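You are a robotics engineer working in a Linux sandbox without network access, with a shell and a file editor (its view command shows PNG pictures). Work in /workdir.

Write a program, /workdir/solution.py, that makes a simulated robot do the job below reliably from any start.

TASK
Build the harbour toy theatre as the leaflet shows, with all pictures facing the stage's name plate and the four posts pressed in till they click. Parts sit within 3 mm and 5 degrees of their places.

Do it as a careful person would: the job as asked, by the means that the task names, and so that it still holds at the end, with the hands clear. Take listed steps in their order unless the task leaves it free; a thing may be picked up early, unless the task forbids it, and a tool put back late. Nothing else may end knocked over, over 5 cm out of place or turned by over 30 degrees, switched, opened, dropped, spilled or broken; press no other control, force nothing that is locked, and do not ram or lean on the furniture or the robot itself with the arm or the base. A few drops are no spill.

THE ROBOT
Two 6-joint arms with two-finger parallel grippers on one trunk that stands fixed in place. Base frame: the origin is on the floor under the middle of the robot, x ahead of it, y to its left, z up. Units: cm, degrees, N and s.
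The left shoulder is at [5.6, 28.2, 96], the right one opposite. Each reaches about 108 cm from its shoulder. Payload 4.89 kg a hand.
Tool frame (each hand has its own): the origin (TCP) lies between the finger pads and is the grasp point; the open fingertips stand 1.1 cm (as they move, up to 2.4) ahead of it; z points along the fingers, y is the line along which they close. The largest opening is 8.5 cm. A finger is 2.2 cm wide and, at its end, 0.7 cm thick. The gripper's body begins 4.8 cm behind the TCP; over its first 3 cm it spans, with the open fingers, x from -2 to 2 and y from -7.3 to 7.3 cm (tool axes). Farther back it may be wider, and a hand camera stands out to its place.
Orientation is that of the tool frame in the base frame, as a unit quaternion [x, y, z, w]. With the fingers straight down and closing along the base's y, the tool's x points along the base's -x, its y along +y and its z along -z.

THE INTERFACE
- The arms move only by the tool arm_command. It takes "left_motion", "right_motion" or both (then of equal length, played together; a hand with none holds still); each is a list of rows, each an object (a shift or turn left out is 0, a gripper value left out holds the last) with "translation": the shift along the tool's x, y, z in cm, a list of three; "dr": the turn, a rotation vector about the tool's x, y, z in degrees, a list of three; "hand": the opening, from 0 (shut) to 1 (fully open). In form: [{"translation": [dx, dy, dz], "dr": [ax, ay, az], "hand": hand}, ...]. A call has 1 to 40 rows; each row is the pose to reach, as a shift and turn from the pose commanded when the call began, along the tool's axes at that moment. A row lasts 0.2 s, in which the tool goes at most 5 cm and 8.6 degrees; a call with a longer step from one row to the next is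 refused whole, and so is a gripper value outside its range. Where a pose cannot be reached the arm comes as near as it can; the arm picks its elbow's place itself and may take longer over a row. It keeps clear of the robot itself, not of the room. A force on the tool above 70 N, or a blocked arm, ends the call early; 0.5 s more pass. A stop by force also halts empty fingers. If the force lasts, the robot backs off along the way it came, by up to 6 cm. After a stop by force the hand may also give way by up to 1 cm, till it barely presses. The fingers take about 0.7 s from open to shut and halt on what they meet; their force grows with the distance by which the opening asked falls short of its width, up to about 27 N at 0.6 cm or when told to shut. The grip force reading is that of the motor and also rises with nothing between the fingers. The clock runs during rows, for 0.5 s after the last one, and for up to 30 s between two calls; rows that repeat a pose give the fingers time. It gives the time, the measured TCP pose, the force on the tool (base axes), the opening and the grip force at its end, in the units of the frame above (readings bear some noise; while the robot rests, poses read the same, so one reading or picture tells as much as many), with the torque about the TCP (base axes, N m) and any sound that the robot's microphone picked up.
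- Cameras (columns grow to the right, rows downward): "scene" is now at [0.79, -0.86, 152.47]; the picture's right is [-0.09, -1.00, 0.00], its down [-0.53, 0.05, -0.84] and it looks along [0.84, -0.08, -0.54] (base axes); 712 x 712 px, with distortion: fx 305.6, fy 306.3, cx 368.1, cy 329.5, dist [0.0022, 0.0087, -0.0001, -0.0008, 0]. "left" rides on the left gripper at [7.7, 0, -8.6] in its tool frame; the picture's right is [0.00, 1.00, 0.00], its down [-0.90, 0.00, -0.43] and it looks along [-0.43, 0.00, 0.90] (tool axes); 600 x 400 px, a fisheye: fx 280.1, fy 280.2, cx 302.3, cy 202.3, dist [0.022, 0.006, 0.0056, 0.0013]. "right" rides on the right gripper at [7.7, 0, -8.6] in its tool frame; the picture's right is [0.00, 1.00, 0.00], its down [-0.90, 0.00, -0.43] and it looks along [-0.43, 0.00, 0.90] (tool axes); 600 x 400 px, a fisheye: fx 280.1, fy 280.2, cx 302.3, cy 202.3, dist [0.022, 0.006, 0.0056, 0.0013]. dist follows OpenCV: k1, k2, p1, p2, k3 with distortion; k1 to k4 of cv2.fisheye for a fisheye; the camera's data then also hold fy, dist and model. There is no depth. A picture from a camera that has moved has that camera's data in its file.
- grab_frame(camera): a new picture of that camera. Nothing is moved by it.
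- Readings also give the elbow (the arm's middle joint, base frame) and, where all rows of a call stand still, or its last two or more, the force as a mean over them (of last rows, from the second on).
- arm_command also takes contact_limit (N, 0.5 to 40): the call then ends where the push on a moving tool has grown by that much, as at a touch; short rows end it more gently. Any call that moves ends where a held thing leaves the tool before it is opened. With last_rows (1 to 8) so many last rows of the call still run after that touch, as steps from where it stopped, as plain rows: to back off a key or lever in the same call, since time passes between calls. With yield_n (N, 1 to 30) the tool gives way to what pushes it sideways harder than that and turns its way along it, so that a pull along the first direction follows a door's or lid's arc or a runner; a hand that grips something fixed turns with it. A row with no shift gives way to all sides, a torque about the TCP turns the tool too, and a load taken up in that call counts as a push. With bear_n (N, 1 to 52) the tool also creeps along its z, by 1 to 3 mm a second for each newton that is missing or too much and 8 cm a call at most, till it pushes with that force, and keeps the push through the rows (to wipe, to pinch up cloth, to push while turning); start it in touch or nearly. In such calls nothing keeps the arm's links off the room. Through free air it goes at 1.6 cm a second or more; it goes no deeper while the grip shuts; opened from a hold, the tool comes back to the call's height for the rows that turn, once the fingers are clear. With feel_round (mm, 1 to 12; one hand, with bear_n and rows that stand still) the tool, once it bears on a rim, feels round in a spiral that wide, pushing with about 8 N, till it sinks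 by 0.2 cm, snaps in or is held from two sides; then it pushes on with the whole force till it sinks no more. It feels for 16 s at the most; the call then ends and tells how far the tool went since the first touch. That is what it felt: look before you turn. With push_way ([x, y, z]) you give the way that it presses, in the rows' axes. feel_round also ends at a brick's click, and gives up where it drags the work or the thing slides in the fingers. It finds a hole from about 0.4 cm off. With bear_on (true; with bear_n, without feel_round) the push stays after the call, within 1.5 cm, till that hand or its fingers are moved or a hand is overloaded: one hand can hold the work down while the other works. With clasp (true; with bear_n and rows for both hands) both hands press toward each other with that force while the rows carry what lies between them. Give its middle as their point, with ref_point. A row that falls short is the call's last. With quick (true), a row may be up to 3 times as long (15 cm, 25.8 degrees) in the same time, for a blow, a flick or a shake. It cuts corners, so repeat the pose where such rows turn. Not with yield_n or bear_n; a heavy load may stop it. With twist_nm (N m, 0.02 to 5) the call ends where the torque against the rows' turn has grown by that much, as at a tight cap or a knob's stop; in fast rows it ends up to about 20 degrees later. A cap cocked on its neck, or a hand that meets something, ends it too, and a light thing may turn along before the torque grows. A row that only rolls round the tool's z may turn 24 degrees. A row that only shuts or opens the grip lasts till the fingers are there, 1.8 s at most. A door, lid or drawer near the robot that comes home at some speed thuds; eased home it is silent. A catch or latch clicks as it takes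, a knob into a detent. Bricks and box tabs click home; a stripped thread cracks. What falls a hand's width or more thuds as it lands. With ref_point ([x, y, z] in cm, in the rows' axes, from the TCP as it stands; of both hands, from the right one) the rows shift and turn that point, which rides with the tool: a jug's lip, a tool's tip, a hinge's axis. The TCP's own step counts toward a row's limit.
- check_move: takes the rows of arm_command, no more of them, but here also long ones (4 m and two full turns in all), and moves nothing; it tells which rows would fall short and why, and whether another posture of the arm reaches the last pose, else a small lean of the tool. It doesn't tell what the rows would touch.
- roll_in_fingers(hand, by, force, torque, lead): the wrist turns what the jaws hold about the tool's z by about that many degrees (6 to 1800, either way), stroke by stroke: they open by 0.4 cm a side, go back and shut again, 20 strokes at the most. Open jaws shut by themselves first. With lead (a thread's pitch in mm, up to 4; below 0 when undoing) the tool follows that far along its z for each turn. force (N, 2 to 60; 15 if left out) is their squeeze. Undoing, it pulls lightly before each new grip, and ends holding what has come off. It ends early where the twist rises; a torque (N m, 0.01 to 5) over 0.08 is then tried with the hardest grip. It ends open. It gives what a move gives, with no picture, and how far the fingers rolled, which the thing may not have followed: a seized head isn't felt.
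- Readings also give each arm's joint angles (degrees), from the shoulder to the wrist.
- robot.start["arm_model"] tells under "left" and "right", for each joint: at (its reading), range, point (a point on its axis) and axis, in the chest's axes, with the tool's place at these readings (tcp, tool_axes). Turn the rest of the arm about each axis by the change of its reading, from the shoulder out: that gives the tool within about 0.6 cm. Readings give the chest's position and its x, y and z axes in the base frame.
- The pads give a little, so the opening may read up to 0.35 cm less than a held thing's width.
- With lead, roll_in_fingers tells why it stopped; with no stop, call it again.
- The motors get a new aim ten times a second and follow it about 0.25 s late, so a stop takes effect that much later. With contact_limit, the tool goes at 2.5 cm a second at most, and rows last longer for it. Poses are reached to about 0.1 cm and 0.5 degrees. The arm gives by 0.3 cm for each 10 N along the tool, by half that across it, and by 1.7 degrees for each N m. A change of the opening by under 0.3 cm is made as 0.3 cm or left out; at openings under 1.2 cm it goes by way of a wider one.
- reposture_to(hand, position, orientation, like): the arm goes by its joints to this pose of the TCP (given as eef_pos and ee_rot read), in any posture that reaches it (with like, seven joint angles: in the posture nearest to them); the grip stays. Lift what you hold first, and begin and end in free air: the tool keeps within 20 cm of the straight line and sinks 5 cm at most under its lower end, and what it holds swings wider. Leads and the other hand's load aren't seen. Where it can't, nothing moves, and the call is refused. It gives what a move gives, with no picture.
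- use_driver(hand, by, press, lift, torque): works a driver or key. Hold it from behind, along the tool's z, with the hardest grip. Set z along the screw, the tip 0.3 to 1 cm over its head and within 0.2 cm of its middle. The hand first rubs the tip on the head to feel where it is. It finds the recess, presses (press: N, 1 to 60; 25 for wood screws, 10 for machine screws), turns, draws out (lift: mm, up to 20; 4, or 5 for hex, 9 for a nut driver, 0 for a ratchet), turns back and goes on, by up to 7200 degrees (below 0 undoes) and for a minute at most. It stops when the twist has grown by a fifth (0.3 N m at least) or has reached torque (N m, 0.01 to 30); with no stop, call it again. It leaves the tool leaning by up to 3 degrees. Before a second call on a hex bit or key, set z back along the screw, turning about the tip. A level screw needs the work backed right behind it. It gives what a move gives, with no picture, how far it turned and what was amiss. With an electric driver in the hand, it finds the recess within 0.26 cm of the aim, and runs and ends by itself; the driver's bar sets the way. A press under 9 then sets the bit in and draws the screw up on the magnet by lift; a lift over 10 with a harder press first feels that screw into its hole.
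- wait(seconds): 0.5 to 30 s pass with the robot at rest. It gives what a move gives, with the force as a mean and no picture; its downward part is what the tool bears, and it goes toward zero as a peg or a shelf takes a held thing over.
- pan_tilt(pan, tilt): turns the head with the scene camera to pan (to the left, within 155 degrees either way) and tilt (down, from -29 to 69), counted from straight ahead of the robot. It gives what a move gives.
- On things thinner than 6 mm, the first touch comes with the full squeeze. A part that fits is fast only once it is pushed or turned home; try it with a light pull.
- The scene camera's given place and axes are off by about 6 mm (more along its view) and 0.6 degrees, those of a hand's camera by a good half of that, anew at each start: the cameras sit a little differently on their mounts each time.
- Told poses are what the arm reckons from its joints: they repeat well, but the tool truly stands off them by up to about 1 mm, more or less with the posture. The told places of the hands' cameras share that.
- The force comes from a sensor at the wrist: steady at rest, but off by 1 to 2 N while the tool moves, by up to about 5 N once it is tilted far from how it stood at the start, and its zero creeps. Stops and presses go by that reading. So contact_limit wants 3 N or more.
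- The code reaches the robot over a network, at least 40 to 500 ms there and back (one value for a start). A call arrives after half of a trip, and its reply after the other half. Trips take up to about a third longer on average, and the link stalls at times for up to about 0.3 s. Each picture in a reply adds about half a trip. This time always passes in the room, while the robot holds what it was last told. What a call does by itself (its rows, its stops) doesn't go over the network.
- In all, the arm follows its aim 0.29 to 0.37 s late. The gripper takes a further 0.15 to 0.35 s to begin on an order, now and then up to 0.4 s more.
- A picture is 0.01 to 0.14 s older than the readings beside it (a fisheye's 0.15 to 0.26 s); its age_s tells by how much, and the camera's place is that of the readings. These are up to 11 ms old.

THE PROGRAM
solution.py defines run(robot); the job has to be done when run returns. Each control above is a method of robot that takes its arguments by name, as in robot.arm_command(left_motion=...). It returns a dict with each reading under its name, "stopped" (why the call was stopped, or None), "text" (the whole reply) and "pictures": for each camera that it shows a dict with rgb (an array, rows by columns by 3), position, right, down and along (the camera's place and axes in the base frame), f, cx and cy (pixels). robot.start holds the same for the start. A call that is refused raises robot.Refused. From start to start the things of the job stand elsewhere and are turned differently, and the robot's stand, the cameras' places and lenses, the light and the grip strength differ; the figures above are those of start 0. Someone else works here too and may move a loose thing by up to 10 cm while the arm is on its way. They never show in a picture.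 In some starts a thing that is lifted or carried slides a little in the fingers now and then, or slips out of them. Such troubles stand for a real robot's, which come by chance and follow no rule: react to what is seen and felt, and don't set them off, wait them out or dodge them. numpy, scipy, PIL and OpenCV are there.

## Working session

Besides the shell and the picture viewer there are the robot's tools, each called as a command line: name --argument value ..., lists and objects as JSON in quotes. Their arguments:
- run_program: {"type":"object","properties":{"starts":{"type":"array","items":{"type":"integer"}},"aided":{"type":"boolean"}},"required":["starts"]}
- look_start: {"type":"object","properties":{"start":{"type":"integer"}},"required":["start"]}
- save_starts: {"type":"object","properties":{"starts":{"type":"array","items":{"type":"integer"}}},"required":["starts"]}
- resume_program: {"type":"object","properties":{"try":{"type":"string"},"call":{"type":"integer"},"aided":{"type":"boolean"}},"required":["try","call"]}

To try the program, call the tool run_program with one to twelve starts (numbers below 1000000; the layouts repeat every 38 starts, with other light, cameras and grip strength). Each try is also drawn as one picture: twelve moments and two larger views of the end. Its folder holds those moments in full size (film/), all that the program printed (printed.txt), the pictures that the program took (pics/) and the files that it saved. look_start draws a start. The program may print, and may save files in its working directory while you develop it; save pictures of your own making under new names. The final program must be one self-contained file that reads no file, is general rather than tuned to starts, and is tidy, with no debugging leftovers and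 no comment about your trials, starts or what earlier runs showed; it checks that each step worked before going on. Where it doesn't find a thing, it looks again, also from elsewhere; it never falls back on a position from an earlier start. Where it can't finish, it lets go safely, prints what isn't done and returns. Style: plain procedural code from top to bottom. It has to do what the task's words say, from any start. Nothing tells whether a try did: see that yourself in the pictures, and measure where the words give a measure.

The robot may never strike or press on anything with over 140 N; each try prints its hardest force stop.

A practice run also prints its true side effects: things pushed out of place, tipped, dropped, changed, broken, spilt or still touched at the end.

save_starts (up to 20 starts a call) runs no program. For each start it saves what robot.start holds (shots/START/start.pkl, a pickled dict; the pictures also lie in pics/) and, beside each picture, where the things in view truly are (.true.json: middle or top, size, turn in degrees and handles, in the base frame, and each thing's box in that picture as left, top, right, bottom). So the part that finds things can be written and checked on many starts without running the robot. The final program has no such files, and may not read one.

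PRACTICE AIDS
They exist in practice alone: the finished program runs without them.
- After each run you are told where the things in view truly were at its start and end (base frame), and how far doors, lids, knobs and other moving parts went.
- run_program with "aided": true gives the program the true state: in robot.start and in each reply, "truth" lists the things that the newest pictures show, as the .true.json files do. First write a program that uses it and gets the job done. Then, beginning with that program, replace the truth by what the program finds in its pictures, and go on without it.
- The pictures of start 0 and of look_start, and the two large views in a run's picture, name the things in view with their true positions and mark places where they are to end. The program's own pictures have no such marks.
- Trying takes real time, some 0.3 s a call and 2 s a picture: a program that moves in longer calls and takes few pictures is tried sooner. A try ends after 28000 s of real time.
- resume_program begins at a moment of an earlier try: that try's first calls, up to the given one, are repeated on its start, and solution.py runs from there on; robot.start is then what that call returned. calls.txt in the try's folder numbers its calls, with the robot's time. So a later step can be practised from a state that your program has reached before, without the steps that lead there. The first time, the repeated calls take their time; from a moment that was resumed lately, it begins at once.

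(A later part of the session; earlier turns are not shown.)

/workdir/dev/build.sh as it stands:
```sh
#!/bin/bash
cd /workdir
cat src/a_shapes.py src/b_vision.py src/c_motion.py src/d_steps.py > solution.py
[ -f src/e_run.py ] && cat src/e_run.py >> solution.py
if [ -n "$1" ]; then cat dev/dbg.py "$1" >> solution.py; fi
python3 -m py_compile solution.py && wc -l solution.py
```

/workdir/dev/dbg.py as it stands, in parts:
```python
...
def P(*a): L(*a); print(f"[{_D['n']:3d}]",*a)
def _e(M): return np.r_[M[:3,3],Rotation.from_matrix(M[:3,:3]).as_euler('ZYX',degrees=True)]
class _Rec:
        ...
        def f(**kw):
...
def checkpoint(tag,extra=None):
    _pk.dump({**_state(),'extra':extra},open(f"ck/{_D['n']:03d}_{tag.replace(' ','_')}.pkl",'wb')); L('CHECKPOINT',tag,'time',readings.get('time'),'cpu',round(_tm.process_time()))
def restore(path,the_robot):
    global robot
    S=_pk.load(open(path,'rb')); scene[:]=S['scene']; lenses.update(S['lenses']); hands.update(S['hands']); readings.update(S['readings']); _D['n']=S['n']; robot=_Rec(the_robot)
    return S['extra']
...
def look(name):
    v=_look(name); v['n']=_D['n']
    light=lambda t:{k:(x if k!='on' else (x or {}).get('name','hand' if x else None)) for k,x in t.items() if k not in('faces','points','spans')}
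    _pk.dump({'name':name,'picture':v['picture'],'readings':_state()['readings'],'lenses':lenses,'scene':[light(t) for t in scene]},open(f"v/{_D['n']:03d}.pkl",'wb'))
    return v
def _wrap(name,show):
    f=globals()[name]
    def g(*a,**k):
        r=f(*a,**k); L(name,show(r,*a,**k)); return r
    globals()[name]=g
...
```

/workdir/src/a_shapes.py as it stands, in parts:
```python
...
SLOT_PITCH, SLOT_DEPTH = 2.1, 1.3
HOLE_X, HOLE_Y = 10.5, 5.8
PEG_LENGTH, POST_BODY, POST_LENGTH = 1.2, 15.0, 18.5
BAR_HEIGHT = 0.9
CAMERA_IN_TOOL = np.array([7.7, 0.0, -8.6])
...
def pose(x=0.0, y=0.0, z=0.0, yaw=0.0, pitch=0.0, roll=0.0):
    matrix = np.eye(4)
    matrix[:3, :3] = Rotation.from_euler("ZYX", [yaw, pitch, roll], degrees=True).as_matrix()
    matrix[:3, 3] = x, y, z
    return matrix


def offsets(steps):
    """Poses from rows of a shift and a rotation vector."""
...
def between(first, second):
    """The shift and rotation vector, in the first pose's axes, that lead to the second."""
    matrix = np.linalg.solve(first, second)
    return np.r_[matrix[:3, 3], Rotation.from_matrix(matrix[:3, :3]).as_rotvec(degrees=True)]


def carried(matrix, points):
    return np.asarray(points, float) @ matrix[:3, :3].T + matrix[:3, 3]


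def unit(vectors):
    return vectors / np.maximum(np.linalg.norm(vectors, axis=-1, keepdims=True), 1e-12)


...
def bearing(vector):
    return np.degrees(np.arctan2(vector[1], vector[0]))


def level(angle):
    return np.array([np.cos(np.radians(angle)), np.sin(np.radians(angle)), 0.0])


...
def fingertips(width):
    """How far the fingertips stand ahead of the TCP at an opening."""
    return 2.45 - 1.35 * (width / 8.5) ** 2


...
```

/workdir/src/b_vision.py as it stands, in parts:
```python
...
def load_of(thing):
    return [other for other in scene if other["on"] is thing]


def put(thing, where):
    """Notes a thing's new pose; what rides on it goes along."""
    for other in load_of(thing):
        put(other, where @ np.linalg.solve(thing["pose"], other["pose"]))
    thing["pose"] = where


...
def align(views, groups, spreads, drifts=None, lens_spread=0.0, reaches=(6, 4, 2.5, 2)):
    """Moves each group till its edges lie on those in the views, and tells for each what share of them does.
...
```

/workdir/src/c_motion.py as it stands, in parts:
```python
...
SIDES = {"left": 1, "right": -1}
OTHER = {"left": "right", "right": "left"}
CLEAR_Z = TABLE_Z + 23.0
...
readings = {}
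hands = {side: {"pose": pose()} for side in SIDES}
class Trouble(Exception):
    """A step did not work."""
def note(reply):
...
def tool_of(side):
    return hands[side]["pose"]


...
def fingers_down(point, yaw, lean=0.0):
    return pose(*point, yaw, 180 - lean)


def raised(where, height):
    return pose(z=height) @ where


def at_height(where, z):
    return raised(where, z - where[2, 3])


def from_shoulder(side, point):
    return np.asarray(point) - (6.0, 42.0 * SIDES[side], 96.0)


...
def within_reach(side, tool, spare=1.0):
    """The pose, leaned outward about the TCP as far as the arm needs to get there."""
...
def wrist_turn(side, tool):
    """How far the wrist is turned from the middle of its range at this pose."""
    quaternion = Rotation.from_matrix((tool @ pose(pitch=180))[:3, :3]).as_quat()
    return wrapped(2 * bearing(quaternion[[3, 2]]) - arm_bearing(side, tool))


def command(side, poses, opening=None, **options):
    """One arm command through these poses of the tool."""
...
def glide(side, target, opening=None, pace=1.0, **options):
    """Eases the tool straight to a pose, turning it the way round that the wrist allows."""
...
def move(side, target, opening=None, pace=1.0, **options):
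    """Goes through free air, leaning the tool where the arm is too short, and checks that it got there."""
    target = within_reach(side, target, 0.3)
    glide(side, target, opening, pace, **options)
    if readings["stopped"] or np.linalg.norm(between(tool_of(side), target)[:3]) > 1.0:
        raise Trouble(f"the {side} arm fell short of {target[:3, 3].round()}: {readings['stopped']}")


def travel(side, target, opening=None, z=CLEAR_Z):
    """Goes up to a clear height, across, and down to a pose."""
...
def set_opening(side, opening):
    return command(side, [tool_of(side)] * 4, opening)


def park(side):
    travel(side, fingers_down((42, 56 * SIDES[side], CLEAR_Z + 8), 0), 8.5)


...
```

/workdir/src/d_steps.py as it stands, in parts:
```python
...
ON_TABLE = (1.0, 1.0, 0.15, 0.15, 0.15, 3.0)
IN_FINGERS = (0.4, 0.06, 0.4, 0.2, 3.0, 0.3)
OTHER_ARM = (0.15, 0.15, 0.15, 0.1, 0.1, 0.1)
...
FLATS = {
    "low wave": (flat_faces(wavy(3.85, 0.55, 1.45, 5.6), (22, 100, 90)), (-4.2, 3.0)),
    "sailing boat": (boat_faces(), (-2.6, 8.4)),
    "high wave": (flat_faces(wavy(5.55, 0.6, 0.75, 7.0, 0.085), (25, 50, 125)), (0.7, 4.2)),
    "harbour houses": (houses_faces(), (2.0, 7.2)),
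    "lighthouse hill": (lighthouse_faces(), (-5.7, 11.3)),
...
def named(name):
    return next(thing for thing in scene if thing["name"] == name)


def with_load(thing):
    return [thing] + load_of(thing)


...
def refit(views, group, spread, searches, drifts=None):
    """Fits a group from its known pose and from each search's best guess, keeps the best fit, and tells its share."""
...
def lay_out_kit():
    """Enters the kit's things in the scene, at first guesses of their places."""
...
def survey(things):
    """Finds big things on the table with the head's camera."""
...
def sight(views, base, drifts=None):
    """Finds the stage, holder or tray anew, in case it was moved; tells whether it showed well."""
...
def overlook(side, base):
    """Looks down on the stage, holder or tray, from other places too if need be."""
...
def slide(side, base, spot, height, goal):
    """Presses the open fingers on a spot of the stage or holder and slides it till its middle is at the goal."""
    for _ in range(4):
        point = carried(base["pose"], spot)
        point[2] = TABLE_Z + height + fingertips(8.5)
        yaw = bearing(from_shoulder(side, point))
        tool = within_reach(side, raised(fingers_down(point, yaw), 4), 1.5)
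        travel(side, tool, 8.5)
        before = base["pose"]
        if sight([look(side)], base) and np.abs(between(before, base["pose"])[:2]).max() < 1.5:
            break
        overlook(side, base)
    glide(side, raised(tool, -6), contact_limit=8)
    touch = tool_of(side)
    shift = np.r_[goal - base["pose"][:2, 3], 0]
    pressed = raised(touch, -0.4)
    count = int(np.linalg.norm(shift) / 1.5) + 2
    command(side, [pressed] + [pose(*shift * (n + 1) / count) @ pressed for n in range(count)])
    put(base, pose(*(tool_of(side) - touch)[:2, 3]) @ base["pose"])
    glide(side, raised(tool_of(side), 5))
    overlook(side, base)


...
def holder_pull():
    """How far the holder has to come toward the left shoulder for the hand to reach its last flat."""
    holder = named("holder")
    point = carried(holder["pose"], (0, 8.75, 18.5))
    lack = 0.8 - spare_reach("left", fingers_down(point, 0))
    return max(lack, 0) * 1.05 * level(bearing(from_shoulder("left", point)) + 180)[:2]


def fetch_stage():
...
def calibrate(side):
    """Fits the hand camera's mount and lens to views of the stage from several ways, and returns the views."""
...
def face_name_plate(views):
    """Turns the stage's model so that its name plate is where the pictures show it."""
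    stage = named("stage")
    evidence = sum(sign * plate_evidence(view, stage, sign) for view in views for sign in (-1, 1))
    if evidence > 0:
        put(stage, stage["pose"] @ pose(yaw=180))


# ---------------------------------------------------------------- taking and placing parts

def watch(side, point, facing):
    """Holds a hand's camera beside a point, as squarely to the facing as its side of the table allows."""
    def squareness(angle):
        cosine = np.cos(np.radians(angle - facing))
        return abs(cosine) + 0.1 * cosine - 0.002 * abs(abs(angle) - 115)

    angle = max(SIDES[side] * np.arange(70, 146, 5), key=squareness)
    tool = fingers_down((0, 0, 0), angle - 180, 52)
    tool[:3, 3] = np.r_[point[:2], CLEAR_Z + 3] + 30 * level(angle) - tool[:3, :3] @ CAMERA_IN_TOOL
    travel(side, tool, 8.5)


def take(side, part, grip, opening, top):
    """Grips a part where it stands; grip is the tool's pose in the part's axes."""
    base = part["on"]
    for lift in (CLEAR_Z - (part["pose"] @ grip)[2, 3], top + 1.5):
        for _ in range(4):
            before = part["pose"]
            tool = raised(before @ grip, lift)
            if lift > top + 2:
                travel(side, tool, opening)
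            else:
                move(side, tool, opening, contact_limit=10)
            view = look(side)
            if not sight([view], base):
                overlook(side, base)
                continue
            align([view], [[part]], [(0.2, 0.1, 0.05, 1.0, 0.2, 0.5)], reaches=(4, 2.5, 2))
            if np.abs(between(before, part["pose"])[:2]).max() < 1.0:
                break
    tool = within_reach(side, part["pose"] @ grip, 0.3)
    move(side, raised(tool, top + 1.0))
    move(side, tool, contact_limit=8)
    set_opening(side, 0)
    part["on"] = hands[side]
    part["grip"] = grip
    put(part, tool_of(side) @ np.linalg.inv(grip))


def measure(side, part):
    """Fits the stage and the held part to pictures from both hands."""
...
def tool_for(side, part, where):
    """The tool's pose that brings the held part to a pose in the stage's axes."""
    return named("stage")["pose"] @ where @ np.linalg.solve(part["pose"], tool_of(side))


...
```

```bash
cd /workdir; cat runs/011_start0/log.txt | cut -c7-200
```

```text
0 0 [ 0.    0.    0.01 -0.    0.   -0.  ] [71.03, 2.27, 85.17] [0.078, 0.997, -0.002, 0.001] [0.2449, 3.13, -0.0063] [21.2, 44.3, 0.0, 71.6, 116.0, 89.8, 12.4]
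0 1 [ 0.    0.    0.01 -0.    0.   -0.  ] [71.03, 2.27, 85.17] [0.078, 0.997, -0.002, 0.001] [0.2449, 3.13, -0.0063] [21.2, 44.3, 0.0, 71.6, 116.0, 89.8, 12.4]
0 2 [ 0.    0.    0.01 -0.    0.   -0.  ] [71.03, 2.27, 85.17] [0.078, 0.997, -0.002, 0.001] [0.2449, 3.13, -0.0063] [21.2, 44.3, 0.0, 71.6, 116.0, 89.8, 12.4]
0 3 [ 0.11 -0.03  0.01 -0.    0.   -0.  ] [70.92, 2.26, 85.17] [0.078, 0.997, -0.002, 0.001] [0.2449, 3.13, -0.0063] [21.3, 44.2, 0.0, 71.8, 116.1, 89.8, 12.4]
0 4 [ 0.11 -0.03  0.01 -0.    0.   -0.  ] [70.92, 2.26, 85.17] [0.078, 0.997, -0.002, 0.001] [0.2449, 3.13, -0.0063] [21.3, 44.2, 0.0, 71.8, 116.1, 89.8, 12.4]
0 5 [ 0.11 -0.03  0.01 -0.    0.   -0.  ] [70.92, 2.26, 85.17] [0.078, 0.997, -0.002, 0.001] [0.2449, 3.13, -0.0063] [21.3, 44.2, 0.0, 71.8, 116.1, 89.8, 12.4]
0 6 [ 0.11 -0.03  0.01 -0.    0.   -0.  ] [70.92, 2.26, 85.17] [0.078, 0.997, -0.002, 0.001] [0.2449, 3.13, -0.0063] [21.3, 44.2, 0.0, 71.8, 116.1, 89.8, 12.4]
0 7 [ 0.11 -0.03  0.01 -0.    0.   -0.  ] [70.92, 2.26, 85.17] [0.078, 0.997, -0.002, 0.001] [0.2449, 3.13, -0.0063] [21.3, 44.2, 0.0, 71.8, 116.1, 89.8, 12.4]
0 8 [ 0.19 -0.05  0.02 -0.    0.   -0.  ] [70.83, 2.25, 85.16] [0.078, 0.997, -0.002, 0.001] [0.2449, 3.13, -0.0063] [21.3, 44.0, 0.0, 72.0, 116.2, 89.8, 12.4]
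0 9 [ 0.19 -0.05  0.03 -0.    0.   -0.  ] [70.83, 2.25, 85.15] [0.078, 0.997, -0.002, 0.001] [0.2449, 3.13, -0.0063] [21.3, 44.0, 0.0, 72.0, 116.2, 89.8, 12.4]
0 10 [ 0.19 -0.05  0.03 -0.    0.   -0.  ] [70.83, 2.25, 85.15] [0.078, 0.997, -0.002, 0.001] [0.2449, 3.13, -0.0063] [21.3, 44.0, 0.0, 72.0, 116.2, 89.8, 12.4]
0 11 [ 0.19 -0.05  0.03 -0.    0.   -0.  ] [70.83, 2.25, 85.15] [0.078, 0.997, -0.002, 0.001] [0.2449, 3.13, -0.0063] [21.3, 44.0, 0.0, 72.0, 116.2, 89.8, 12.4]
1 0 [-0.  0. -0. -0.  0. -0.] [70.83, 2.25, 85.15] [0.078, 0.997, -0.002, 0.001] [0.2449, 3.13, -0.0063] [21.3, 44.0, 0.0, 72.0, 116.2, 89.8, 12.4]
1 1 [-0.  0. -0. -0.  0. -0.] [70.83, 2.25, 85.15] [0.078, 0.997, -0.002, 0.001] [0.2449, 3.13, -0.0063] [21.3, 44.0, 0.0, 72.0, 116.2, 89.8, 12.4]
1 2 [ 0.01  0.12 -0.01 -0.    0.   -0.  ] [70.84, 2.37, 85.16] [0.078, 0.997, -0.002, 0.001] [0.2449, 3.13, -0.0063] [21.2, 44.0, 0.0, 72.1, 116.3, 89.8, 12.4]
1 3 [ 0.02  0.11 -0.01 -0.    0.   -0.  ] [70.83, 2.36, 85.16] [0.078, 0.997, -0.002, 0.001] [0.2449, 3.13, -0.0063] [21.2, 44.0, 0.0, 72.1, 116.3, 89.8, 12.4]
1 4 [ 0.02  0.11 -0.01 -0.    0.   -0.  ] [70.83, 2.36, 85.16] [0.078, 0.997, -0.002, 0.001] [0.2449, 3.13, -0.0063] [21.2, 44.0, 0.0, 72.1, 116.3, 89.8, 12.4]
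1 5 [ 0.02  0.11 -0.01 -0.    0.   -0.  ] [70.83, 2.36, 85.16] [0.078, 0.997, -0.002, 0.001] [0.2449, 3.13, -0.0063] [21.2, 44.0, 0.0, 72.1, 116.3, 89.8, 12.4]
1 6 [ 0.02  0.11 -0.01 -0.    0.   -0.  ] [70.83, 2.36, 85.16] [0.078, 0.997, -0.002, 0.001] [0.2449, 3.13, -0.0063] [21.2, 44.0, 0.0, 72.1, 116.3, 89.8, 12.4]
1 7 [ 0.02  0.21 -0.   -0.    0.   -0.  ] [70.84, 2.46, 85.15] [0.078, 0.997, -0.002, 0.001] [0.2449, 3.13, -0.0063] [21.2, 43.9, 0.0, 72.2, 116.3, 89.8, 12.3]
1 8 [ 0.02  0.2  -0.   -0.    0.   -0.  ] [70.84, 2.45, 85.15] [0.078, 0.997, -0.002, 0.001] [0.2449, 3.13, -0.0063] [21.2, 43.9, 0.0, 72.2, 116.3, 89.8, 12.3]
1 9 [ 0.02  0.2  -0.   -0.    0.   -0.  ] [70.84, 2.45, 85.15] [0.078, 0.997, -0.002, 0.001] [0.2449, 3.13, -0.0063] [21.2, 43.9, 0.0, 72.2, 116.3, 89.8, 12.3]
1 10 [ 0.02  0.2  -0.   -0.    0.   -0.  ] [70.84, 2.45, 85.15] [0.078, 0.997, -0.002, 0.001] [0.2449, 3.13, -0.0063] [21.2, 43.9, 0.0, 72.2, 116.3, 89.8, 12.3]
1 11 [ 0.02  0.2  -0.   -0.    0.   -0.  ] [70.84, 2.45, 85.15] [0.078, 0.997, -0.002, 0.001] [0.2449, 3.13, -0.0063] [21.2, 43.9, 0.0, 72.2, 116.3, 89.8, 12.3]
2 0 [ 0.  0. -0. -0.  0. -0.] [70.84, 2.45, 85.15] [0.078, 0.997, -0.002, 0.001] [0.2449, 3.13, -0.0063] [21.2, 43.9, 0.0, 72.2, 116.3, 89.8, 12.3]
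2 1 [ 0.  0. -0. -0.  0. -0.] [70.84, 2.45, 85.15] [0.078, 0.997, -0.002, 0.001] [0.2449, 3.13, -0.0063] [21.2, 43.9, 0.0, 72.2, 116.3, 89.8, 12.3]
2 2 [ 0.  0. -0. -0.  0. -0.] [70.84, 2.45, 85.15] [0.078, 0.997, -0.002, 0.001] [0.2449, 3.13, -0.0063] [21.2, 43.9, 0.0, 72.2, 116.3, 89.8, 12.3]
2 3 [ 0.  0. -0. -0.  0. -0.] [70.84, 2.45, 85.15] [0.078, 0.997, -0.002, 0.001] [0.2449, 3.13, -0.0063] [21.2, 43.9, 0.0, 72.2, 116.3, 89.8, 12.3]
2 4 [ 0.    0.01  0.09 -0.    0.   -0.  ] [70.84, 2.46, 85.06] [0.078, 0.997, -0.002, 0.001] [0.2449, 3.13, -0.0063] [21.2, 44.0, 0.0, 72.3, 116.4, 89.8, 12.3]
2 5 [ 0.    0.01  0.09 -0.    0.   -0.  ] [70.84, 2.46, 85.06] [0.078, 0.997, -0.002, 0.001] [0.2449, 3.13, -0.0063] [21.2, 44.0, 0.0, 72.3, 116.4, 89.8, 12.3]
2 6 [ 0.    0.01  0.09 -0.    0.   -0.  ] [70.84, 2.46, 85.06] [0.078, 0.997, -0.002, 0.001] [0.2449, 3.13, -0.0063] [21.2, 44.0, 0.0, 72.3, 116.4, 89.8, 12.3]
2 7 [ 0.    0.01  0.09 -0.    0.   -0.  ] [70.84, 2.46, 85.06] [0.078, 0.997, -0.002, 0.001] [0.2449, 3.13, -0.0063] [21.2, 44.0, 0.0, 72.3, 116.4, 89.8, 12.3]
2 8 [ 0.    0.01  0.09 -0.    0.   -0.  ] [70.84, 2.46, 85.06] [0.078, 0.997, -0.002, 0.001] [0.2449, 3.13, -0.0063] [21.2, 44.0, 0.0, 72.3, 116.4, 89.8, 12.3]
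2 9 [-0.01  0.    0.21 -0.    0.   -0.  ] [70.85, 2.45, 84.94] [0.078, 0.997, -0.002, 0.001] [0.2449, 3.13, -0.0063] [21.2, 44.1, 0.0, 72.3, 116.6, 89.8, 12.3]
2 10 [-0.01  0.    0.21 -0.    0.   -0.  ] [70.85, 2.45, 84.94] [0.078, 0.997, -0.002, 0.001] [0.2449, 3.13, -0.0063] [21.2, 44.1, 0.0, 72.3, 116.5, 89.8, 12.3]
2 11 [-0.01  0.    0.21 -0.    0.   -0.  ] [70.85, 2.45, 84.94] [0.078, 0.997, -0.002, 0.001] [0.2449, 3.13, -0.0063] [21.2, 44.1, 0.0, 72.3, 116.5, 89.8, 12.3]
3 0 [ 0.  0.  0. -0.  0. -0.] [70.85, 2.45, 84.94] [0.078, 0.997, -0.002, 0.001] [0.2449, 3.13, -0.0063] [21.2, 44.1, 0.0, 72.3, 116.5, 89.8, 12.3]
3 1 [ 0.  0.  0. -0.  0. -0.] [70.85, 2.45, 84.94] [0.078, 0.997, -0.002, 0.001] [0.2449, 3.13, -0.0063] [21.2, 44.1, 0.0, 72.3, 116.5, 89.8, 12.3]
3 2 [ 0.  0.  0. -0.  0. -0.] [70.85, 2.45, 84.94] [0.078, 0.997, -0.002, 0.001] [0.2449, 3.13, -0.0063] [21.2, 44.1, 0.0, 72.3, 116.5, 89.8, 12.3]
3 3 [ 0.  0.  0. -0.  0. -0.] [70.85, 2.45, 84.94] [0.078, 0.997, -0.002, 0.001] [0.2449, 3.13, -0.0063] [21.2, 44.1, 0.0, 72.3, 116.5, 89.8, 12.3]
3 4 [ 0.  0.  0. -0.  0. -0.] [70.85, 2.45, 84.94] [0.078, 0.997, -0.002, 0.001] [0.2449, 3.13, -0.0063] [21.2, 44.1, 0.0, 72.3, 116.5, 89.8, 12.3]
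3 5 [ 0.    0.02 -0.    0.46 -0.04 -0.  ] [70.85, 2.47, 84.94] [0.078, 0.997, -0.006, 0.001] [0.2449, 3.13, -0.0188] [21.0, 43.9, 0.0, 72.6, 116.9, 89.4, 12.1]
3 6 [ 0.    0.01 -0.    0.46 -0.04 -0.  ] [70.85, 2.46, 84.94] [0.078, 0.997, -0.006, 0.001] [0.2449, 3.13, -0.0188] [21.0, 43.9, 0.0, 72.6, 116.9, 89.4, 12.1]
3 7 [ 0.    0.01 -0.    0.46 -0.04 -0.  ] [70.85, 2.46, 84.94] [0.078, 0.997, -0.006, 0.001] [0.2449, 3.13, -0.0188] [21.0, 43.9, 0.0, 72.6, 116.9, 89.4, 12.1]
3 8 [ 0.    0.01 -0.    0.46 -0.04 -0.  ] [70.85, 2.46, 84.94] [0.078, 0.997, -0.006, 0.001] [0.2449, 3.13, -0.0188] [21.0, 43.9, 0.0, 72.6, 116.9, 89.4, 12.1]
3 9 [ 0.    0.02  0.01  1.02 -0.19 -0.  ] [70.85, 2.47, 84.93] [0.078, 0.997, -0.011, 0.002] [0.2447, 3.1278, -0.0345] [20.8, 43.8, 0.0, 72.9, 117.3, 88.9, 12.0]
3 10 [ 0.    0.02  0.01  1.02 -0.19 -0.  ] [70.85, 2.47, 84.93] [0.078, 0.997, -0.011, 0.002] [0.2447, 3.1278, -0.0345] [20.8, 43.8, 0.0, 72.9, 117.3, 88.9, 12.0]
3 11 [ 0.    0.02  0.01  1.02 -0.19 -0.  ] [70.85, 2.47, 84.93] [0.078, 0.997, -0.011, 0.002] [0.2447, 3.1278, -0.0345] [20.8, 43.8, 0.0, 72.9, 117.3, 88.9, 12.0]
4 0 [-0.02  0.    0.    0.04  0.46 -0.12] [70.87, 2.47, 84.93] [0.077, 0.997, -0.011, -0.002] [-0.2416, -3.1281, 0.0345] [20.8, 44.0, 0.0, 72.4, 116.5, 88.7, 11.9]
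4 1 [-0.01  0.    0.    0.04  0.46 -0.12] [70.86, 2.47, 84.93] [0.077, 0.997, -0.011, -0.002] [-0.2416, -3.1281, 0.0345] [20.8, 44.0, 0.0, 72.5, 116.5, 88.7, 11.9]
4 2 [-0.01  0.    0.    0.04  0.46 -0.12] [70.86, 2.47, 84.93] [0.077, 0.997, -0.011, -0.002] [-0.2416, -3.1281, 0.0345] [20.8, 44.0, 0.0, 72.5, 116.5, 88.7, 11.9]
4 3 [-0.01  0.    0.    0.04  0.46 -0.12] [70.86, 2.47, 84.93] [0.077, 0.997, -0.011, -0.002] [-0.2416, -3.1281, 0.0345] [20.8, 44.0, 0.0, 72.5, 116.5, 88.7, 11.9]
4 4 [-0.02  0.01  0.01  0.08  1.03 -0.01] [70.87, 2.48, 84.92] [0.078, 0.997, -0.011, -0.007] [-0.2439, -3.1179, 0.0344] [20.7, 44.2, 0.0, 72.0, 115.8, 88.5, 11.9]
4 5 [-0.02  0.    0.    0.08  1.03 -0.01] [70.87, 2.47, 84.93] [0.078, 0.997, -0.011, -0.007] [-0.2439, -3.1179, 0.0344] [20.7, 44.2, 0.0, 72.0, 115.8, 88.6, 11.9]
4 6 [-0.02  0.    0.    0.08  1.03 -0.01] [70.87, 2.47, 84.93] [0.078, 0.997, -0.011, -0.007] [-0.2439, -3.1179, 0.0344] [20.7, 44.2, 0.0, 72.0, 115.8, 88.6, 11.9]
4 7 [-0.02  0.    0.    0.08  1.03 -0.01] [70.87, 2.47, 84.93] [0.078, 0.997, -0.011, -0.007] [-0.2439, -3.1179, 0.0344] [20.7, 44.2, 0.0, 72.0, 115.8, 88.5, 11.9]
4 8 [-0.03  0.    0.01  0.11  1.37 -0.13] [70.88, 2.47, 84.92] [0.077, 0.997, -0.011, -0.01] [-0.2404, -3.1121, 0.0343] [20.7, 44.4, 0.0, 71.5, 115.1, 88.4, 11.8]
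4 9 [-0.03  0.    0.01  0.11  1.37 -0.13] [70.88, 2.47, 84.92] [0.077, 0.997, -0.011, -0.01] [-0.2404, -3.1121, 0.0343] [20.7, 44.4, 0.0, 71.5, 115.1, 88.4, 11.8]
4 10 [-0.03  0.    0.    0.11  1.37 -0.13] [70.88, 2.47, 84.93] [0.077, 0.997, -0.011, -0.01] [-0.2404, -3.1121, 0.0343] [20.7, 44.4, 0.0, 71.5, 115.1, 88.4, 11.8]
4 11 [-0.03  0.    0.01  0.11  1.37 -0.13] [70.88, 2.47, 84.92] [0.077, 0.997, -0.011, -0.01] [-0.2404, -3.1121, 0.0343] [20.7, 44.4, 0.0, 71.5, 115.1, 88.4, 11.8]
5 0 [-0.  0. -0. -0.  0.  0.] [70.88, 2.47, 84.92] [0.077, 0.997, -0.011, -0.01] [-0.2404, -3.1121, 0.0343] [20.7, 44.4, 0.0, 71.5, 115.1, 88.4, 11.8]
5 1 [-0.  0. -0. -0.  0.  0.] [70.88, 2.47, 84.92] [0.077, 0.997, -0.011, -0.01] [-0.2404, -3.1121, 0.0343] [20.7, 44.4, 0.0, 71.5, 115.1, 88.4, 11.8]
5 2 [-0.  0. -0. -0.  0.  0.] [70.88, 2.47, 84.92] [0.077, 0.997, -0.011, -0.01] [-0.2404, -3.1121, 0.0343] [20.7, 44.4, 0.0, 71.5, 115.1, 88.4, 11.8]
5 3 [-0.    0.   -0.   -0.01  0.01  0.57] [70.88, 2.47, 84.92] [0.082, 0.997, -0.011, -0.01] [-0.2559, -3.1109, 0.0343] [20.7, 44.4, 0.0, 71.5, 115.1, 88.4, 11.3]
5 4 [-0.    0.   -0.   -0.01  0.01  0.57] [70.88, 2.47, 84.92] [0.082, 0.997, -0.011, -0.01] [-0.2559, -3.1109, 0.0343] [20.7, 44.4, 0.0, 71.5, 115.1, 88.4, 11.3]
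5 5 [-0.    0.   -0.   -0.01  0.01  0.57] [70.88, 2.47, 84.92] [0.082, 0.997, -0.011, -0.01] [-0.2559, -3.1109, 0.0343] [20.7, 44.4, 0.0, 71.5, 115.1, 88.4, 11.3]
5 6 [-0.    0.   -0.   -0.01  0.01  0.57] [70.88, 2.47, 84.92] [0.082, 0.997, -0.011, -0.01] [-0.2559, -3.1109, 0.0343] [20.7, 44.4, 0.0, 71.5, 115.1, 88.4, 11.3]
5 7 [-0.    0.    0.01 -0.    0.13  1.04] [70.88, 2.47, 84.91] [0.086, 0.996, -0.011, -0.011] [-0.2683, -3.1078, 0.0343] [20.7, 44.4, 0.0, 71.5, 115.1, 88.4, 10.8]
5 8 [-0.    0.    0.01 -0.    0.13  1.04] [70.88, 2.47, 84.91] [0.086, 0.996, -0.011, -0.011] [-0.2683, -3.1078, 0.0343] [20.7, 44.4, 0.0, 71.5, 115.1, 88.4, 10.8]
5 9 [-0.    0.    0.01 -0.    0.13  1.04] [70.88, 2.47, 84.91] [0.086, 0.996, -0.011, -0.011] [-0.2683, -3.1078, 0.0343] [20.7, 44.4, 0.0, 71.5, 115.1, 88.4, 10.8]
5 10 [-0.    0.    0.01 -0.    0.13  1.04] [70.88, 2.47, 84.91] [0.086, 0.996, -0.011, -0.011] [-0.2683, -3.1078, 0.0343] [20.7, 44.4, 0.0, 71.5, 115.1, 88.4, 10.8]
5 11 [-0.    0.    0.01 -0.    0.13  1.04] [70.88, 2.47, 84.91] [0.086, 0.996, -0.011, -0.011] [-0.2683, -3.1078, 0.0343] [20.7, 44.4, 0.0, 71.5, 115.1, 88.4, 10.8]
```

```bash
cd /workdir; cat > dev/x2.py <<'E'
def run(r):
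    restore('/workdir/runs/009_start0/ck/080_hover.pkl',r)
    try:
        flat=named('low wave'); st=named('stage'); seat=pose(0,-2.5*SLOT_PITCH,-SLOT_DEPTH)
        err=lambda: between(st['pose']@seat,flat['pose']).round(2).tolist()
        for mode in ('plain','wiggle'):
          for dx,dy,dw in ((0,0,0),(0,.1,0),(0,-.1,0),(0,.2,0),(0,-.2,0),(.2,0,0),(-.2,0,0),(0,0,1)):
            glide('left',tool_for('left',flat,at_height(pose(dx,dy)@seat@pose(yaw=dw),.3)))
            e0=err(); T=tool_of('left')
            if mode=='plain': command('left',[raised(T,-z) for z in (.2,.3,.4,.5,.6,.7,.7,.7)])
            else:
                ey=st['pose'][:3,1]
                command('left',[pose(*(ey*y))@raised(T,-z) for y,z in ((0,.3),(0,.5),(.1,.55),(.2,.55),(.3,.55),(.1,.6),(-.1,.6),(-.2,.6),(-.3,.6),(-.1,.7),(0,.7),(0,.7),(0,.7))])
            e1=err(); F=readings['left_mean force']; Q=readings['left_torque']
            glide('left',raised(tool_of('left'),1.2),pace=.3)
            s0=st['pose']; f0=flat['pose']; measure('left',flat)
            P(mode,'from',e0,'z',e1[2],'F',F,Q,'slid',between(f0,flat['pose'])[[0,2,4]],'stage',between(s0,st['pose'])[[0,1,5]])
    except Exception: P(_tb.format_exc())
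E
dev/build.sh dev/x2.py
```

```text
986 solution.py
```

resume_program --try "009_start0" --call 80

```text
start 0: the program ran to its end; ended at 358 s after 80 calls; force stops 0; side effects: theatre surf is still touched; picture: runs/012_start0/film.png
truly, at the start (base frame, cm): toy theatre stage middle [79.5, 1.3, 75.0], turned 172.0 degrees; low wave flat middle [80.9, 27.5, 76.8], turned -74.0 degrees; sailing boat flat middle [87.6, 29.4, 80.5], turned -74.0 degrees; high wave flat middle [77.5, 26.5, 78.0], turned -74.0 degrees; harbour houses flat middle [84.2, 28.5, 79.9], turned -74.0 degrees; lighthouse hill flat middle [91.0, 30.4, 81.7], turned -74.0 degrees; night sky flat middle [94.3, 31.4, 82.4], turned -74.0 degrees; blue side rail middle [81.9, -31.5, 74.8], turned -91.0 degrees; blue side rail middle [86.9, -35.5, 74.8], turned -89.0 degrees; plain back beam middle [91.9, -33.5, 74.8], turned -90.0 degrees; sunburst front beam middle [96.9, -33.5, 76.6], turned -90.0 degrees; red theatre post middle [76.5, -24.5, 83.7], turned -90.0 degrees; red theatre post middle [76.5, -30.5, 83.7], turned -90.0 degrees; red theatre post middle [76.5, -36.5, 83.7], turned -90.0 degrees; red theatre post middle [76.5, -42.5, 83.7], turned -90.0 degrees; scenery holder middle [85.9, 28.9, 74.9], turned -74.0 degrees
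truly, at the end (base frame, cm): toy theatre stage middle [66.2, -1.8, 75.0], turned 173.0 degrees; low wave flat middle [66.7, 3.3, 79.0], turned 174.0 degrees; sailing boat flat middle [87.6, 29.4, 80.5], turned -74.0 degrees; high wave flat middle [77.5, 26.5, 78.0], turned -74.0 degrees; harbour houses flat middle [84.2, 28.5, 79.9], turned -74.0 degrees; lighthouse hill flat middle [91.0, 30.4, 81.7], turned -74.0 degrees; night sky flat middle [94.3, 31.4, 82.4], turned -74.0 degrees; blue side rail middle [81.9, -31.5, 74.8], turned -91.0 degrees; blue side rail middle [86.9, -35.5, 74.8], turned -89.0 degrees; plain back beam middle [91.9, -33.5, 74.8], turned -90.0 degrees; sunburst front beam middle [96.9, -33.5, 76.6], turned -90.0 degrees; red theatre post middle [76.5, -24.5, 83.7], turned -90.0 degrees; red theatre post middle [76.5, -30.5, 83.7], turned -90.0 degrees; red theatre post middle [76.5, -36.5, 83.7], turned -90.0 degrees; red theatre post middle [76.5, -42.5, 83.7], turned -90.0 degrees; scenery holder middle [85.9, 28.9, 74.9], turned -74.0 degrees
[ 85] plain from [0.01, -0.02, 1.58, -0.24, 0.1, 0.23] z 0.91 F [-0.24, 0.5, 0.49] [-0.1, -0.07, -0.01] slid [ 0.01 -0.04 -0.05] stage [0.03 0.01 0.01]
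[ 90] plain from [-0.04, 0.07, 1.6, -0.21, 0.06, 0.17] z 0.92 F [-0.08, 0.78, 0.66] [-0.03, 0.0, -0.07] slid [-0.01 -0.01 -0.2 ] stage [-0.04  0.02  0.01]
[ 95] plain from [-0.05, -0.12, 1.6, 0.17, 0.03, -0.39] z 0.89 F [-0.26, 0.17, 0.76] [-0.12, -0.04, 0.02] slid [ 0.06  0.   -0.02] stage [ 0.04 -0.02  0.01]
[100] plain from [0.08, 0.18, 1.55, -0.22, -0.17, 0.26] z 0.97 F [0.22, 1.8, 1.94] [0.13, -0.01, -0.06] slid [-0.04  0.04 -0.41] stage [-0.05  0.06 -0.01]
[105] plain from [-0.02, -0.25, 1.61, 0.14, 0.04, -0.21] z 1.32 F [-1.69, 0.63, 8.72] [0.06, 0.21, 0.02] slid [ 0.05  0.03 -0.16] stage [ 0.02  0.01 -0.01]
[110] plain from [0.18, -0.01, 1.56, 0.16, -0.11, -0.22] z 0.99 F [1.78, 0.04, 2.91] [-0.04, 0.13, -0.01] slid [ 0.03  0.1  -0.84] stage [ 0.06 -0.04  0.13]
[115] plain from [-0.2, 0.03, 1.59, 0.02, -0.05, 0.18] z 0.87 F [-1.68, 0.42, 1.68] [-0.03, -0.04, -0.01] slid [ 0.04 -0.   -0.16] stage [-0.01  0.03 -0.09]
[120] plain from [-0.05, 0.02, 1.57, -0.07, 0.34, 1.09] z 1.29 F [-2.3, 1.19, 8.89] [0.02, 0.02, -0.08] slid [-0.05  0.02  0.15] stage [-0.03  0.   -0.  ]
[125] wiggle from [0.05, 0.15, 1.61, 0.09, -0.27, 0.21] z 0.95 F [-0.17, 1.4, 0.54] [0.08, -0.02, 0.02] slid [ 0.02 -0.03 -0.31] stage [-0.02 -0.06  0.44]
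[130] wiggle from [0.02, 0.11, 1.62, -0.09, -0.01, -0.11] z 0.95 F [-0.31, 1.05, 0.33] [0.02, -0.07, 0.02] slid [ 0.04  0.01 -0.25] stage [0.05 0.   0.16]
[135] wiggle from [0.01, -0.02, 1.62, -0.12, 0.19, -0.04] z 0.89 F [-0.26, 1.46, 0.84] [0.02, -0.13, 0.03] slid [-0.02  0.03  0.07] stage [-0.03 -0.17  0.03]
[140] wiggle from [0.01, 0.17, 1.61, 0.17, -0.18, -0.14] z 0.91 F [-0.31, 1.46, 0.48] [0.03, -0.04, -0.04] slid [-0.01 -0.02 -0.14] stage [ 0.02  0.13 -0.15]
[145] wiggle from [-0.03, -0.17, 1.6, 0.09, 0.22, -0.07] z 0.9 F [-0.39, 1.9, 0.88] [-0.05, -0.13, 0.06] slid [ 0.06 -0.    0.06] stage [ 0.02 -0.25  0.28]
[150] wiggle from [0.27, 0.05, 1.61, 0.16, -0.28, 0.21] z 0.99 F [0.0, 0.64, 1.62] [0.05, 0.11, -0.07] slid [ 0.05  0.09 -1.54] stage [-0.04 -0.09  0.26]
[155] wiggle from [-0.2, 0.01, 1.61, -0.17, -0.15, -0.18] z 0.93 F [-1.05, 1.45, 0.09] [-0.03, -0.08, -0.04] slid [-0.04 -0.04  0.58] stage [-0.13 -0.07  0.07]
[160] wiggle from [0.01, 0.08, 1.62, 0.34, 0.15, 1.04] z 0.89 F [-0.21, 1.91, 1.07] [0.11, 0.01, -0.14] slid [ 0.06  0.09 -0.96] stage [-0.   -0.06  0.78]
```

```bash
cd /workdir; cat runs/012_start0/printed.txt | cut -c1-220
```

```text
[ 85] plain from [0.01, -0.02, 1.58, -0.24, 0.1, 0.23] z 0.91 F [-0.24, 0.5, 0.49] [-0.1, -0.07, -0.01] slid [ 0.01 -0.04 -0.05] stage [0.03 0.01 0.01]
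[ 90] plain from [-0.04, 0.07, 1.6, -0.21, 0.06, 0.17] z 0.92 F [-0.08, 0.78, 0.66] [-0.03, 0.0, -0.07] slid [-0.01 -0.01 -0.2 ] stage [-0.04  0.02  0.01]
[ 95] plain from [-0.05, -0.12, 1.6, 0.17, 0.03, -0.39] z 0.89 F [-0.26, 0.17, 0.76] [-0.12, -0.04, 0.02] slid [ 0.06  0.   -0.02] stage [ 0.04 -0.02  0.01]
[100] plain from [0.08, 0.18, 1.55, -0.22, -0.17, 0.26] z 0.97 F [0.22, 1.8, 1.94] [0.13, -0.01, -0.06] slid [-0.04  0.04 -0.41] stage [-0.05  0.06 -0.01]
[105] plain from [-0.02, -0.25, 1.61, 0.14, 0.04, -0.21] z 1.32 F [-1.69, 0.63, 8.72] [0.06, 0.21, 0.02] slid [ 0.05  0.03 -0.16] stage [ 0.02  0.01 -0.01]
[110] plain from [0.18, -0.01, 1.56, 0.16, -0.11, -0.22] z 0.99 F [1.78, 0.04, 2.91] [-0.04, 0.13, -0.01] slid [ 0.03  0.1  -0.84] stage [ 0.06 -0.04  0.13]
[115] plain from [-0.2, 0.03, 1.59, 0.02, -0.05, 0.18] z 0.87 F [-1.68, 0.42, 1.68] [-0.03, -0.04, -0.01] slid [ 0.04 -0.   -0.16] stage [-0.01  0.03 -0.09]
[120] plain from [-0.05, 0.02, 1.57, -0.07, 0.34, 1.09] z 1.29 F [-2.3, 1.19, 8.89] [0.02, 0.02, -0.08] slid [-0.05  0.02  0.15] stage [-0.03  0.   -0.  ]
[125] wiggle from [0.05, 0.15, 1.61, 0.09, -0.27, 0.21] z 0.95 F [-0.17, 1.4, 0.54] [0.08, -0.02, 0.02] slid [ 0.02 -0.03 -0.31] stage [-0.02 -0.06  0.44]
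[130] wiggle from [0.02, 0.11, 1.62, -0.09, -0.01, -0.11] z 0.95 F [-0.31, 1.05, 0.33] [0.02, -0.07, 0.02] slid [ 0.04  0.01 -0.25] stage [0.05 0.   0.16]
[135] wiggle from [0.01, -0.02, 1.62, -0.12, 0.19, -0.04] z 0.89 F [-0.26, 1.46, 0.84] [0.02, -0.13, 0.03] slid [-0.02  0.03  0.07] stage [-0.03 -0.17  0.03]
[140] wiggle from [0.01, 0.17, 1.61, 0.17, -0.18, -0.14] z 0.91 F [-0.31, 1.46, 0.48] [0.03, -0.04, -0.04] slid [-0.01 -0.02 -0.14] stage [ 0.02  0.13 -0.15]
[145] wiggle from [-0.03, -0.17, 1.6, 0.09, 0.22, -0.07] z 0.9 F [-0.39, 1.9, 0.88] [-0.05, -0.13, 0.06] slid [ 0.06 -0.    0.06] stage [ 0.02 -0.25  0.28]
[150] wiggle from [0.27, 0.05, 1.61, 0.16, -0.28, 0.21] z 0.99 F [0.0, 0.64, 1.62] [0.05, 0.11, -0.07] slid [ 0.05  0.09 -1.54] stage [-0.04 -0.09  0.26]
[155] wiggle from [-0.2, 0.01, 1.61, -0.17, -0.15, -0.18] z 0.93 F [-1.05, 1.45, 0.09] [-0.03, -0.08, -0.04] slid [-0.04 -0.04  0.58] stage [-0.13 -0.07  0.07]
[160] wiggle from [0.01, 0.08, 1.62, 0.34, 0.15, 1.04] z 0.89 F [-0.21, 1.91, 1.07] [0.11, 0.01, -0.14] slid [ 0.06  0.09 -0.96] stage [-0.   -0.06  0.78]
```

```bash
cd /workdir && python3 - <<'E'
s=open('src/d_steps.py').read()
s=s[:s.index("# ---------------------------------------------------------------- taking and placing parts")]
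s=s.replace("pressed = raised(touch, -0.4)","pressed = raised(touch, -0.7)")
s=s.replace("""        yaw = bearing(from_shoulder(side, point))
        tool = within""","""        yaw = bearing(from_shoulder(side, point) if base["name"] == "stage" else base["pose"][:, 1])
        tool = within""")
s+='''# ---------------------------------------------------------------- taking and placing parts

def highest(things):
    return max(carried(thing["pose"], thing["points"])[:, 2].max() for thing in things)


def watch(side, point, facing):
    """Holds a hand's camera beside a point, as squarely to the facing as its side of the table allows."""
    def squareness(angle):
        cosine = np.cos(np.radians(angle - facing))
        return abs(cosine) + 0.1 * cosine - 0.002 * abs(abs(angle) - 115)

    angle = max(SIDES[side] * np.arange(70, 146, 5), key=squareness)
    tool = fingers_down((0, 0, 0), angle - 180, 52)
    tool[:3, 3] = np.r_[point[:2], CLEAR_Z + 3] + 30 * level(angle) - tool[:3, :3] @ CAMERA_IN_TOOL
    travel(side, tool, 8.5)


def spot_part(view, part):
    """Finds the holder or tray in a view, and a part in it."""
    if not sight([view], part["on"]):
        return False
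    if part["kind"] == "bar":
        return refit([view], [part], (1, 1, 0.05, 0.1, 0.1, 3), [((8, 4, 0, 0, 0, 25), 0.7)]) > 0.4
    align([view], [[part]], [(0.1, 0.05, 0.03, 0.7, 0.7 if part["kind"] == "post" else 0.1, 0.2)], reaches=(4, 2.5, 2))
    return True


def take(side, part, opening):
    """Grips a part where it stands, after a look from above and a last one from close by."""
    grip = part["grip"]
    near = np.abs(part["points"][:, 0] - grip[0, 3]) < 1.5
    over = part["points"][near, 2].max() - grip[2, 3] + fingertips(0) + 1.2
    for close in (False, True):
        for _ in range(4):
            before = part["pose"]
            if close:
                move(side, raised(before @ grip, over), contact_limit=10)
            else:
                travel(side, at_height(before @ grip, CLEAR_Z + 1), opening)
            if not spot_part(look(side), part):
                overlook(side, part["on"])
            elif np.abs(between(before, part["pose"])[:2]).max() < 1.0:
                break
        else:
            raise Trouble(f"the {part['name']} isn't to be seen")
    tool = within_reach(side, part["pose"] @ grip, 0.3)
    move(side, raised(tool, over - 0.3))
    glide(side, tool, contact_limit=8)
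    if tool_of(side)[2, 3] > tool[2, 3] + 0.5:
        raise Trouble(f"the fingers met something above the {part['name']}")
    set_opening(side, 0)
    part["from"], part["on"] = part["on"], hands[side]
    put(part, tool_of(side) @ np.linalg.inv(grip))
    check_hold(side, part)


def check_hold(side, part):
    if abs(readings[side + "_width"] - part["width"]) > 0.25:
        raise Trouble(f"the {part['name']} isn't in the fingers")


def measure(side, part):
    """Fits the stage and the held part to pictures from both hands."""
    check_hold(side, part)
    stage, views = named("stage"), [look(side), look(OTHER[side])]
    drifts = [np.zeros(6), OTHER_ARM]
    if not sight(views, stage, drifts):
        raise Trouble("the stage isn't where it was seen")
    squared = tool_of(side) @ np.linalg.inv(part["grip"])
    put(part, squared @ offsets(between(squared, part["pose"]) * (1, 0, 1, 0, 1, 0)))
    refit(views, [part], IN_FINGERS, [((1.5, 0, 1.5, 0, 15, 0), 0.4)], drifts)
    if align(views, [[stage], [part]], [ON_TABLE, IN_FINGERS], drifts, reaches=(3, 2))[1] < 0.3:
        raise Trouble(f"the {part['name']} isn't to be seen in the fingers")


def tool_for(side, part, height):
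    """The tool's pose that holds the part that high over its seat."""
    return named("stage")["pose"] @ raised(part["seat"], height) @ np.linalg.solve(part["pose"], tool_of(side))


def off_seat(part):
    return between(named("stage")["pose"] @ part["seat"], part["pose"])


def carry(side, part):
    """Lifts the held part clear and brings it over its seat."""
    stage, source = named("stage"), part["from"]
    ahead = [other for other in load_of(source) if between(part["pose"], other["pose"])[1] < -1]
    move(side, raised(tool_of(side), 2.0), pace=0.4)
    check_hold(side, part)
    if part["kind"] == "flat":
        move(side, raised(tool_of(side), max(highest(ahead + [source]) + 1.5 - part["pose"][2, 3], 0)))
        move(side, pose(*-12 * source["pose"][:3, 1]) @ tool_of(side))
    floor = max(highest(with_load(stage) + ahead) + 1.5, part["pose"][2, 3])
    move(side, raised(tool_of(side), floor - part["pose"][2, 3]))
    check_hold(side, part)
    move(side, tool_for(side, part, floor - (stage["pose"] @ part["seat"])[2, 3]))


def upward_force(side):
    return readings[side + "_mean force"][2]


def start_in(side, part):
    """Feeds the held part into the mouth of its seat, feeling about if it catches; tells whether it went in."""
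    move(side, tool_for(side, part, part["depth"] + 0.3))
    above, idle = tool_of(side), upward_force(side)
    command(side, [raised(above, -drop) for drop in (0.2, 0.4, 0.55, 0.7, 0.8, 0.8, 0.8, 0.8)])
    if upward_force(side) - idle > 4:
        pressed, axes = tool_of(side), named("stage")["pose"][:3, :2]
        path = [0.3 * min(n / 8, 1) * axes @ level(45 * n)[:2] for n in range(1, 17)] + [np.zeros(3)] * 3
        command(side, [pose(*shift) @ pressed for shift in path])
    return upward_force(side) - idle < 6


def push_home(side, part):
    glide(side, raised(tool_of(side), -off_seat(part)[2] - 0.25), pace=0.2)


def press_post(side, part):
    push_home(side, part)
    for _ in range(1):
        command(side, [tool_of(side)] * 12, bear_n=50)
    glide(side, tool_of(side))


def in_seat(part):
    miss = off_seat(part)
    ends = np.abs(part["points"][:, 0]).max()
    return np.abs(miss[:2]).max() < 0.25 and miss[2] + ends * np.radians(abs(miss[4])) < 0.3


def place(side, part):
    """Sets the held part into its seat and lets go once the pictures show it there."""
    measure(side, part)
    for _ in range(4):
        move(side, tool_for(side, part, part["depth"] + 0.8), contact_limit=10)
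        measure(side, part)
        if start_in(side, part):
            (press_post if part["kind"] == "post" else push_home)(side, part)
            measure(side, part)
            if in_seat(part):
                break
        glide(side, raised(tool_of(side), part["depth"] + 1.5 - off_seat(part)[2]), pace=0.4)
        measure(side, part)
    else:
        raise Trouble(f"the {part['name']} doesn't go into its place")
    set_opening(side, part["width"] + 1.0)
    part["on"] = named("stage")
    put(part, part["on"]["pose"] @ part["seat"])
    move(side, raised(tool_of(side), 5), pace=0.5)


def install(side, part, opening):
    """Takes a part and sets it into its seat while the other hand's camera watches."""
    stage = named("stage")
    take(side, part, opening)
    goal = stage["pose"] @ part["seat"]
    watch(OTHER[side], (goal @ part["grip"])[:3, 3], bearing(-goal[:, 1]))
    carry(side, part)
    place(side, part)


def easiest(side, ways):
    """Of several (seat, grip) pairs the one that turns the wrist least at the stage."""
    return min(ways, key=lambda way: abs(wrist_turn(side, named("stage")["pose"] @ way[0] @ way[1])))


def set_flat(slot, name):
    flat, (x, height) = named(name), FLATS[name][1]
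    seat = pose(0, (slot - 2.5) * SLOT_PITCH, -SLOT_DEPTH)
    seat, grip = easiest("left", [(seat, fingers_down((x, 0, height + fingertips(0)), yaw)) for yaw in (0, 180)])
    flat.update(kind="flat", seat=seat, grip=grip, width=0.4, depth=SLOT_DEPTH)
    install("left", flat, 1.5)


def set_post(name, x, y):
    post, grip = named(name), fingers_down((0, 0, 15.2), 0)
    seat = pose(x, y, -PEG_LENGTH, 180 if x > 0 else 0)
    if abs(wrist_turn("right", named("stage")["pose"] @ seat @ grip)) > 155:
        seat = seat @ pose(yaw=180)
    post.update(kind="post", seat=seat, grip=grip, width=1.6, depth=PEG_LENGTH)
    install("right", post, 3.5)


def set_bar(name, seat):
    bar, depth = named(name), POST_LENGTH - PEG_LENGTH - seat[2, 3]
    if name == "sunburst beam":
        ways = [(seat, fingers_down((0, -0.65, 2.0 + fingertips(0)), yaw)) for yaw in (0, 180)]
        width = 0.4
    else:
        ways = [(seat @ pose(yaw=yaw), fingers_down((0, 0, 0.1 + fingertips(2)), 0)) for yaw in (0, 180)]
        width = 2.0
    seat, grip = easiest("right", ways)
    bar.update(kind="bar", seat=seat, grip=grip, width=width, depth=depth)
    install("right", bar, width + 1.4)


def start_up(the_robot):
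    global robot
    robot = the_robot
    note(robot.start)
    lay_out_kit()
    survey([named(name) for name in ("holder", "tray", "stage")])
    overlook("right", named("tray"))
    park("right")
    overlook("left", named("holder"))
    overlook("left", named("stage"))
    fetch_stage()
    views = calibrate("left")
    park("left")
    views += calibrate("right")
    face_name_plate(views)
    park("right")


def pull_holder():
    holder = named("holder")
    holder["home"] = holder["pose"][:2, 3]
    for _ in range(3):
        pull = holder_pull()
        if np.linalg.norm(pull) < 0.3:
            return
        slide("left", holder, (0, -4, 0), 1.9, holder["pose"][:2, 3] + pull + 0.7 * unit(pull))


def return_holder():
    holder = named("holder")
    for _ in range(3):
        if np.linalg.norm(holder["home"] - holder["pose"][:2, 3]) < 1.5:
            return
        slide("left", holder, (0, 0, 0), 1.9, holder["home"])


def steps():
    stage, tray = named("stage"), named("tray")
    out = [(set_flat, slot, name) for slot, name in enumerate(FLATS)]
    out.insert(4, (pull_holder,))
    out += [(return_holder,), (park, "left")]
    holes = sorted(itertools.product((-HOLE_X, HOLE_X), (-HOLE_Y, HOLE_Y)),
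                   key=lambda hole: -np.linalg.norm(carried(stage["pose"], (*hole, 0)) - tray["pose"][:3, 3]))
    out += [(set_post, f"post {n + 1}", *hole) for n, hole in enumerate(holes)]
    out += [(set_bar, f"rail {n + 1}", pose(x, 0, POST_BODY, 90)) for n, x in enumerate((-HOLE_X, HOLE_X))]
    out += [(set_bar, "sunburst beam", pose(0, -HOLE_Y, POST_BODY + BAR_HEIGHT)),
            (set_bar, "plain beam", pose(0, HOLE_Y, POST_BODY + BAR_HEIGHT))]
    return out + [(park, "left"), (park, "right")]
'''
open('src/d_steps.py','w').write(s)
E
cat > dev/x1.py <<'E'
_wrap('work_spot',lambda r,s:r)
_wrap('measure',lambda r,side,part:('MEAS',part['name'],'off',off_seat(part),'inhand',between(tool_of(side)@np.linalg.inv(part['grip']),part['pose'])))
for _n in ('start_in','push_home','press_post'): _wrap(_n,lambda r,side,part:(r,'off',off_seat(part),'F',readings[side+'_mean force']))
RESUME=None
def run(r):
    try:
        first=0
        if RESUME: first=restore(RESUME,r)
        else:
            start_up(_Rec(r)); P('stage',_e(named('stage')['pose']))
        for i,(f,*a) in list(enumerate(steps()))[first:]:
            checkpoint(f'{i}_{f.__name__}',i); f(*a)
        P('DONE')
    except Exception: P(_tb.format_exc()[-900:])
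E
dev/build.sh dev/x1.py
```

```text
1128 solution.py
```

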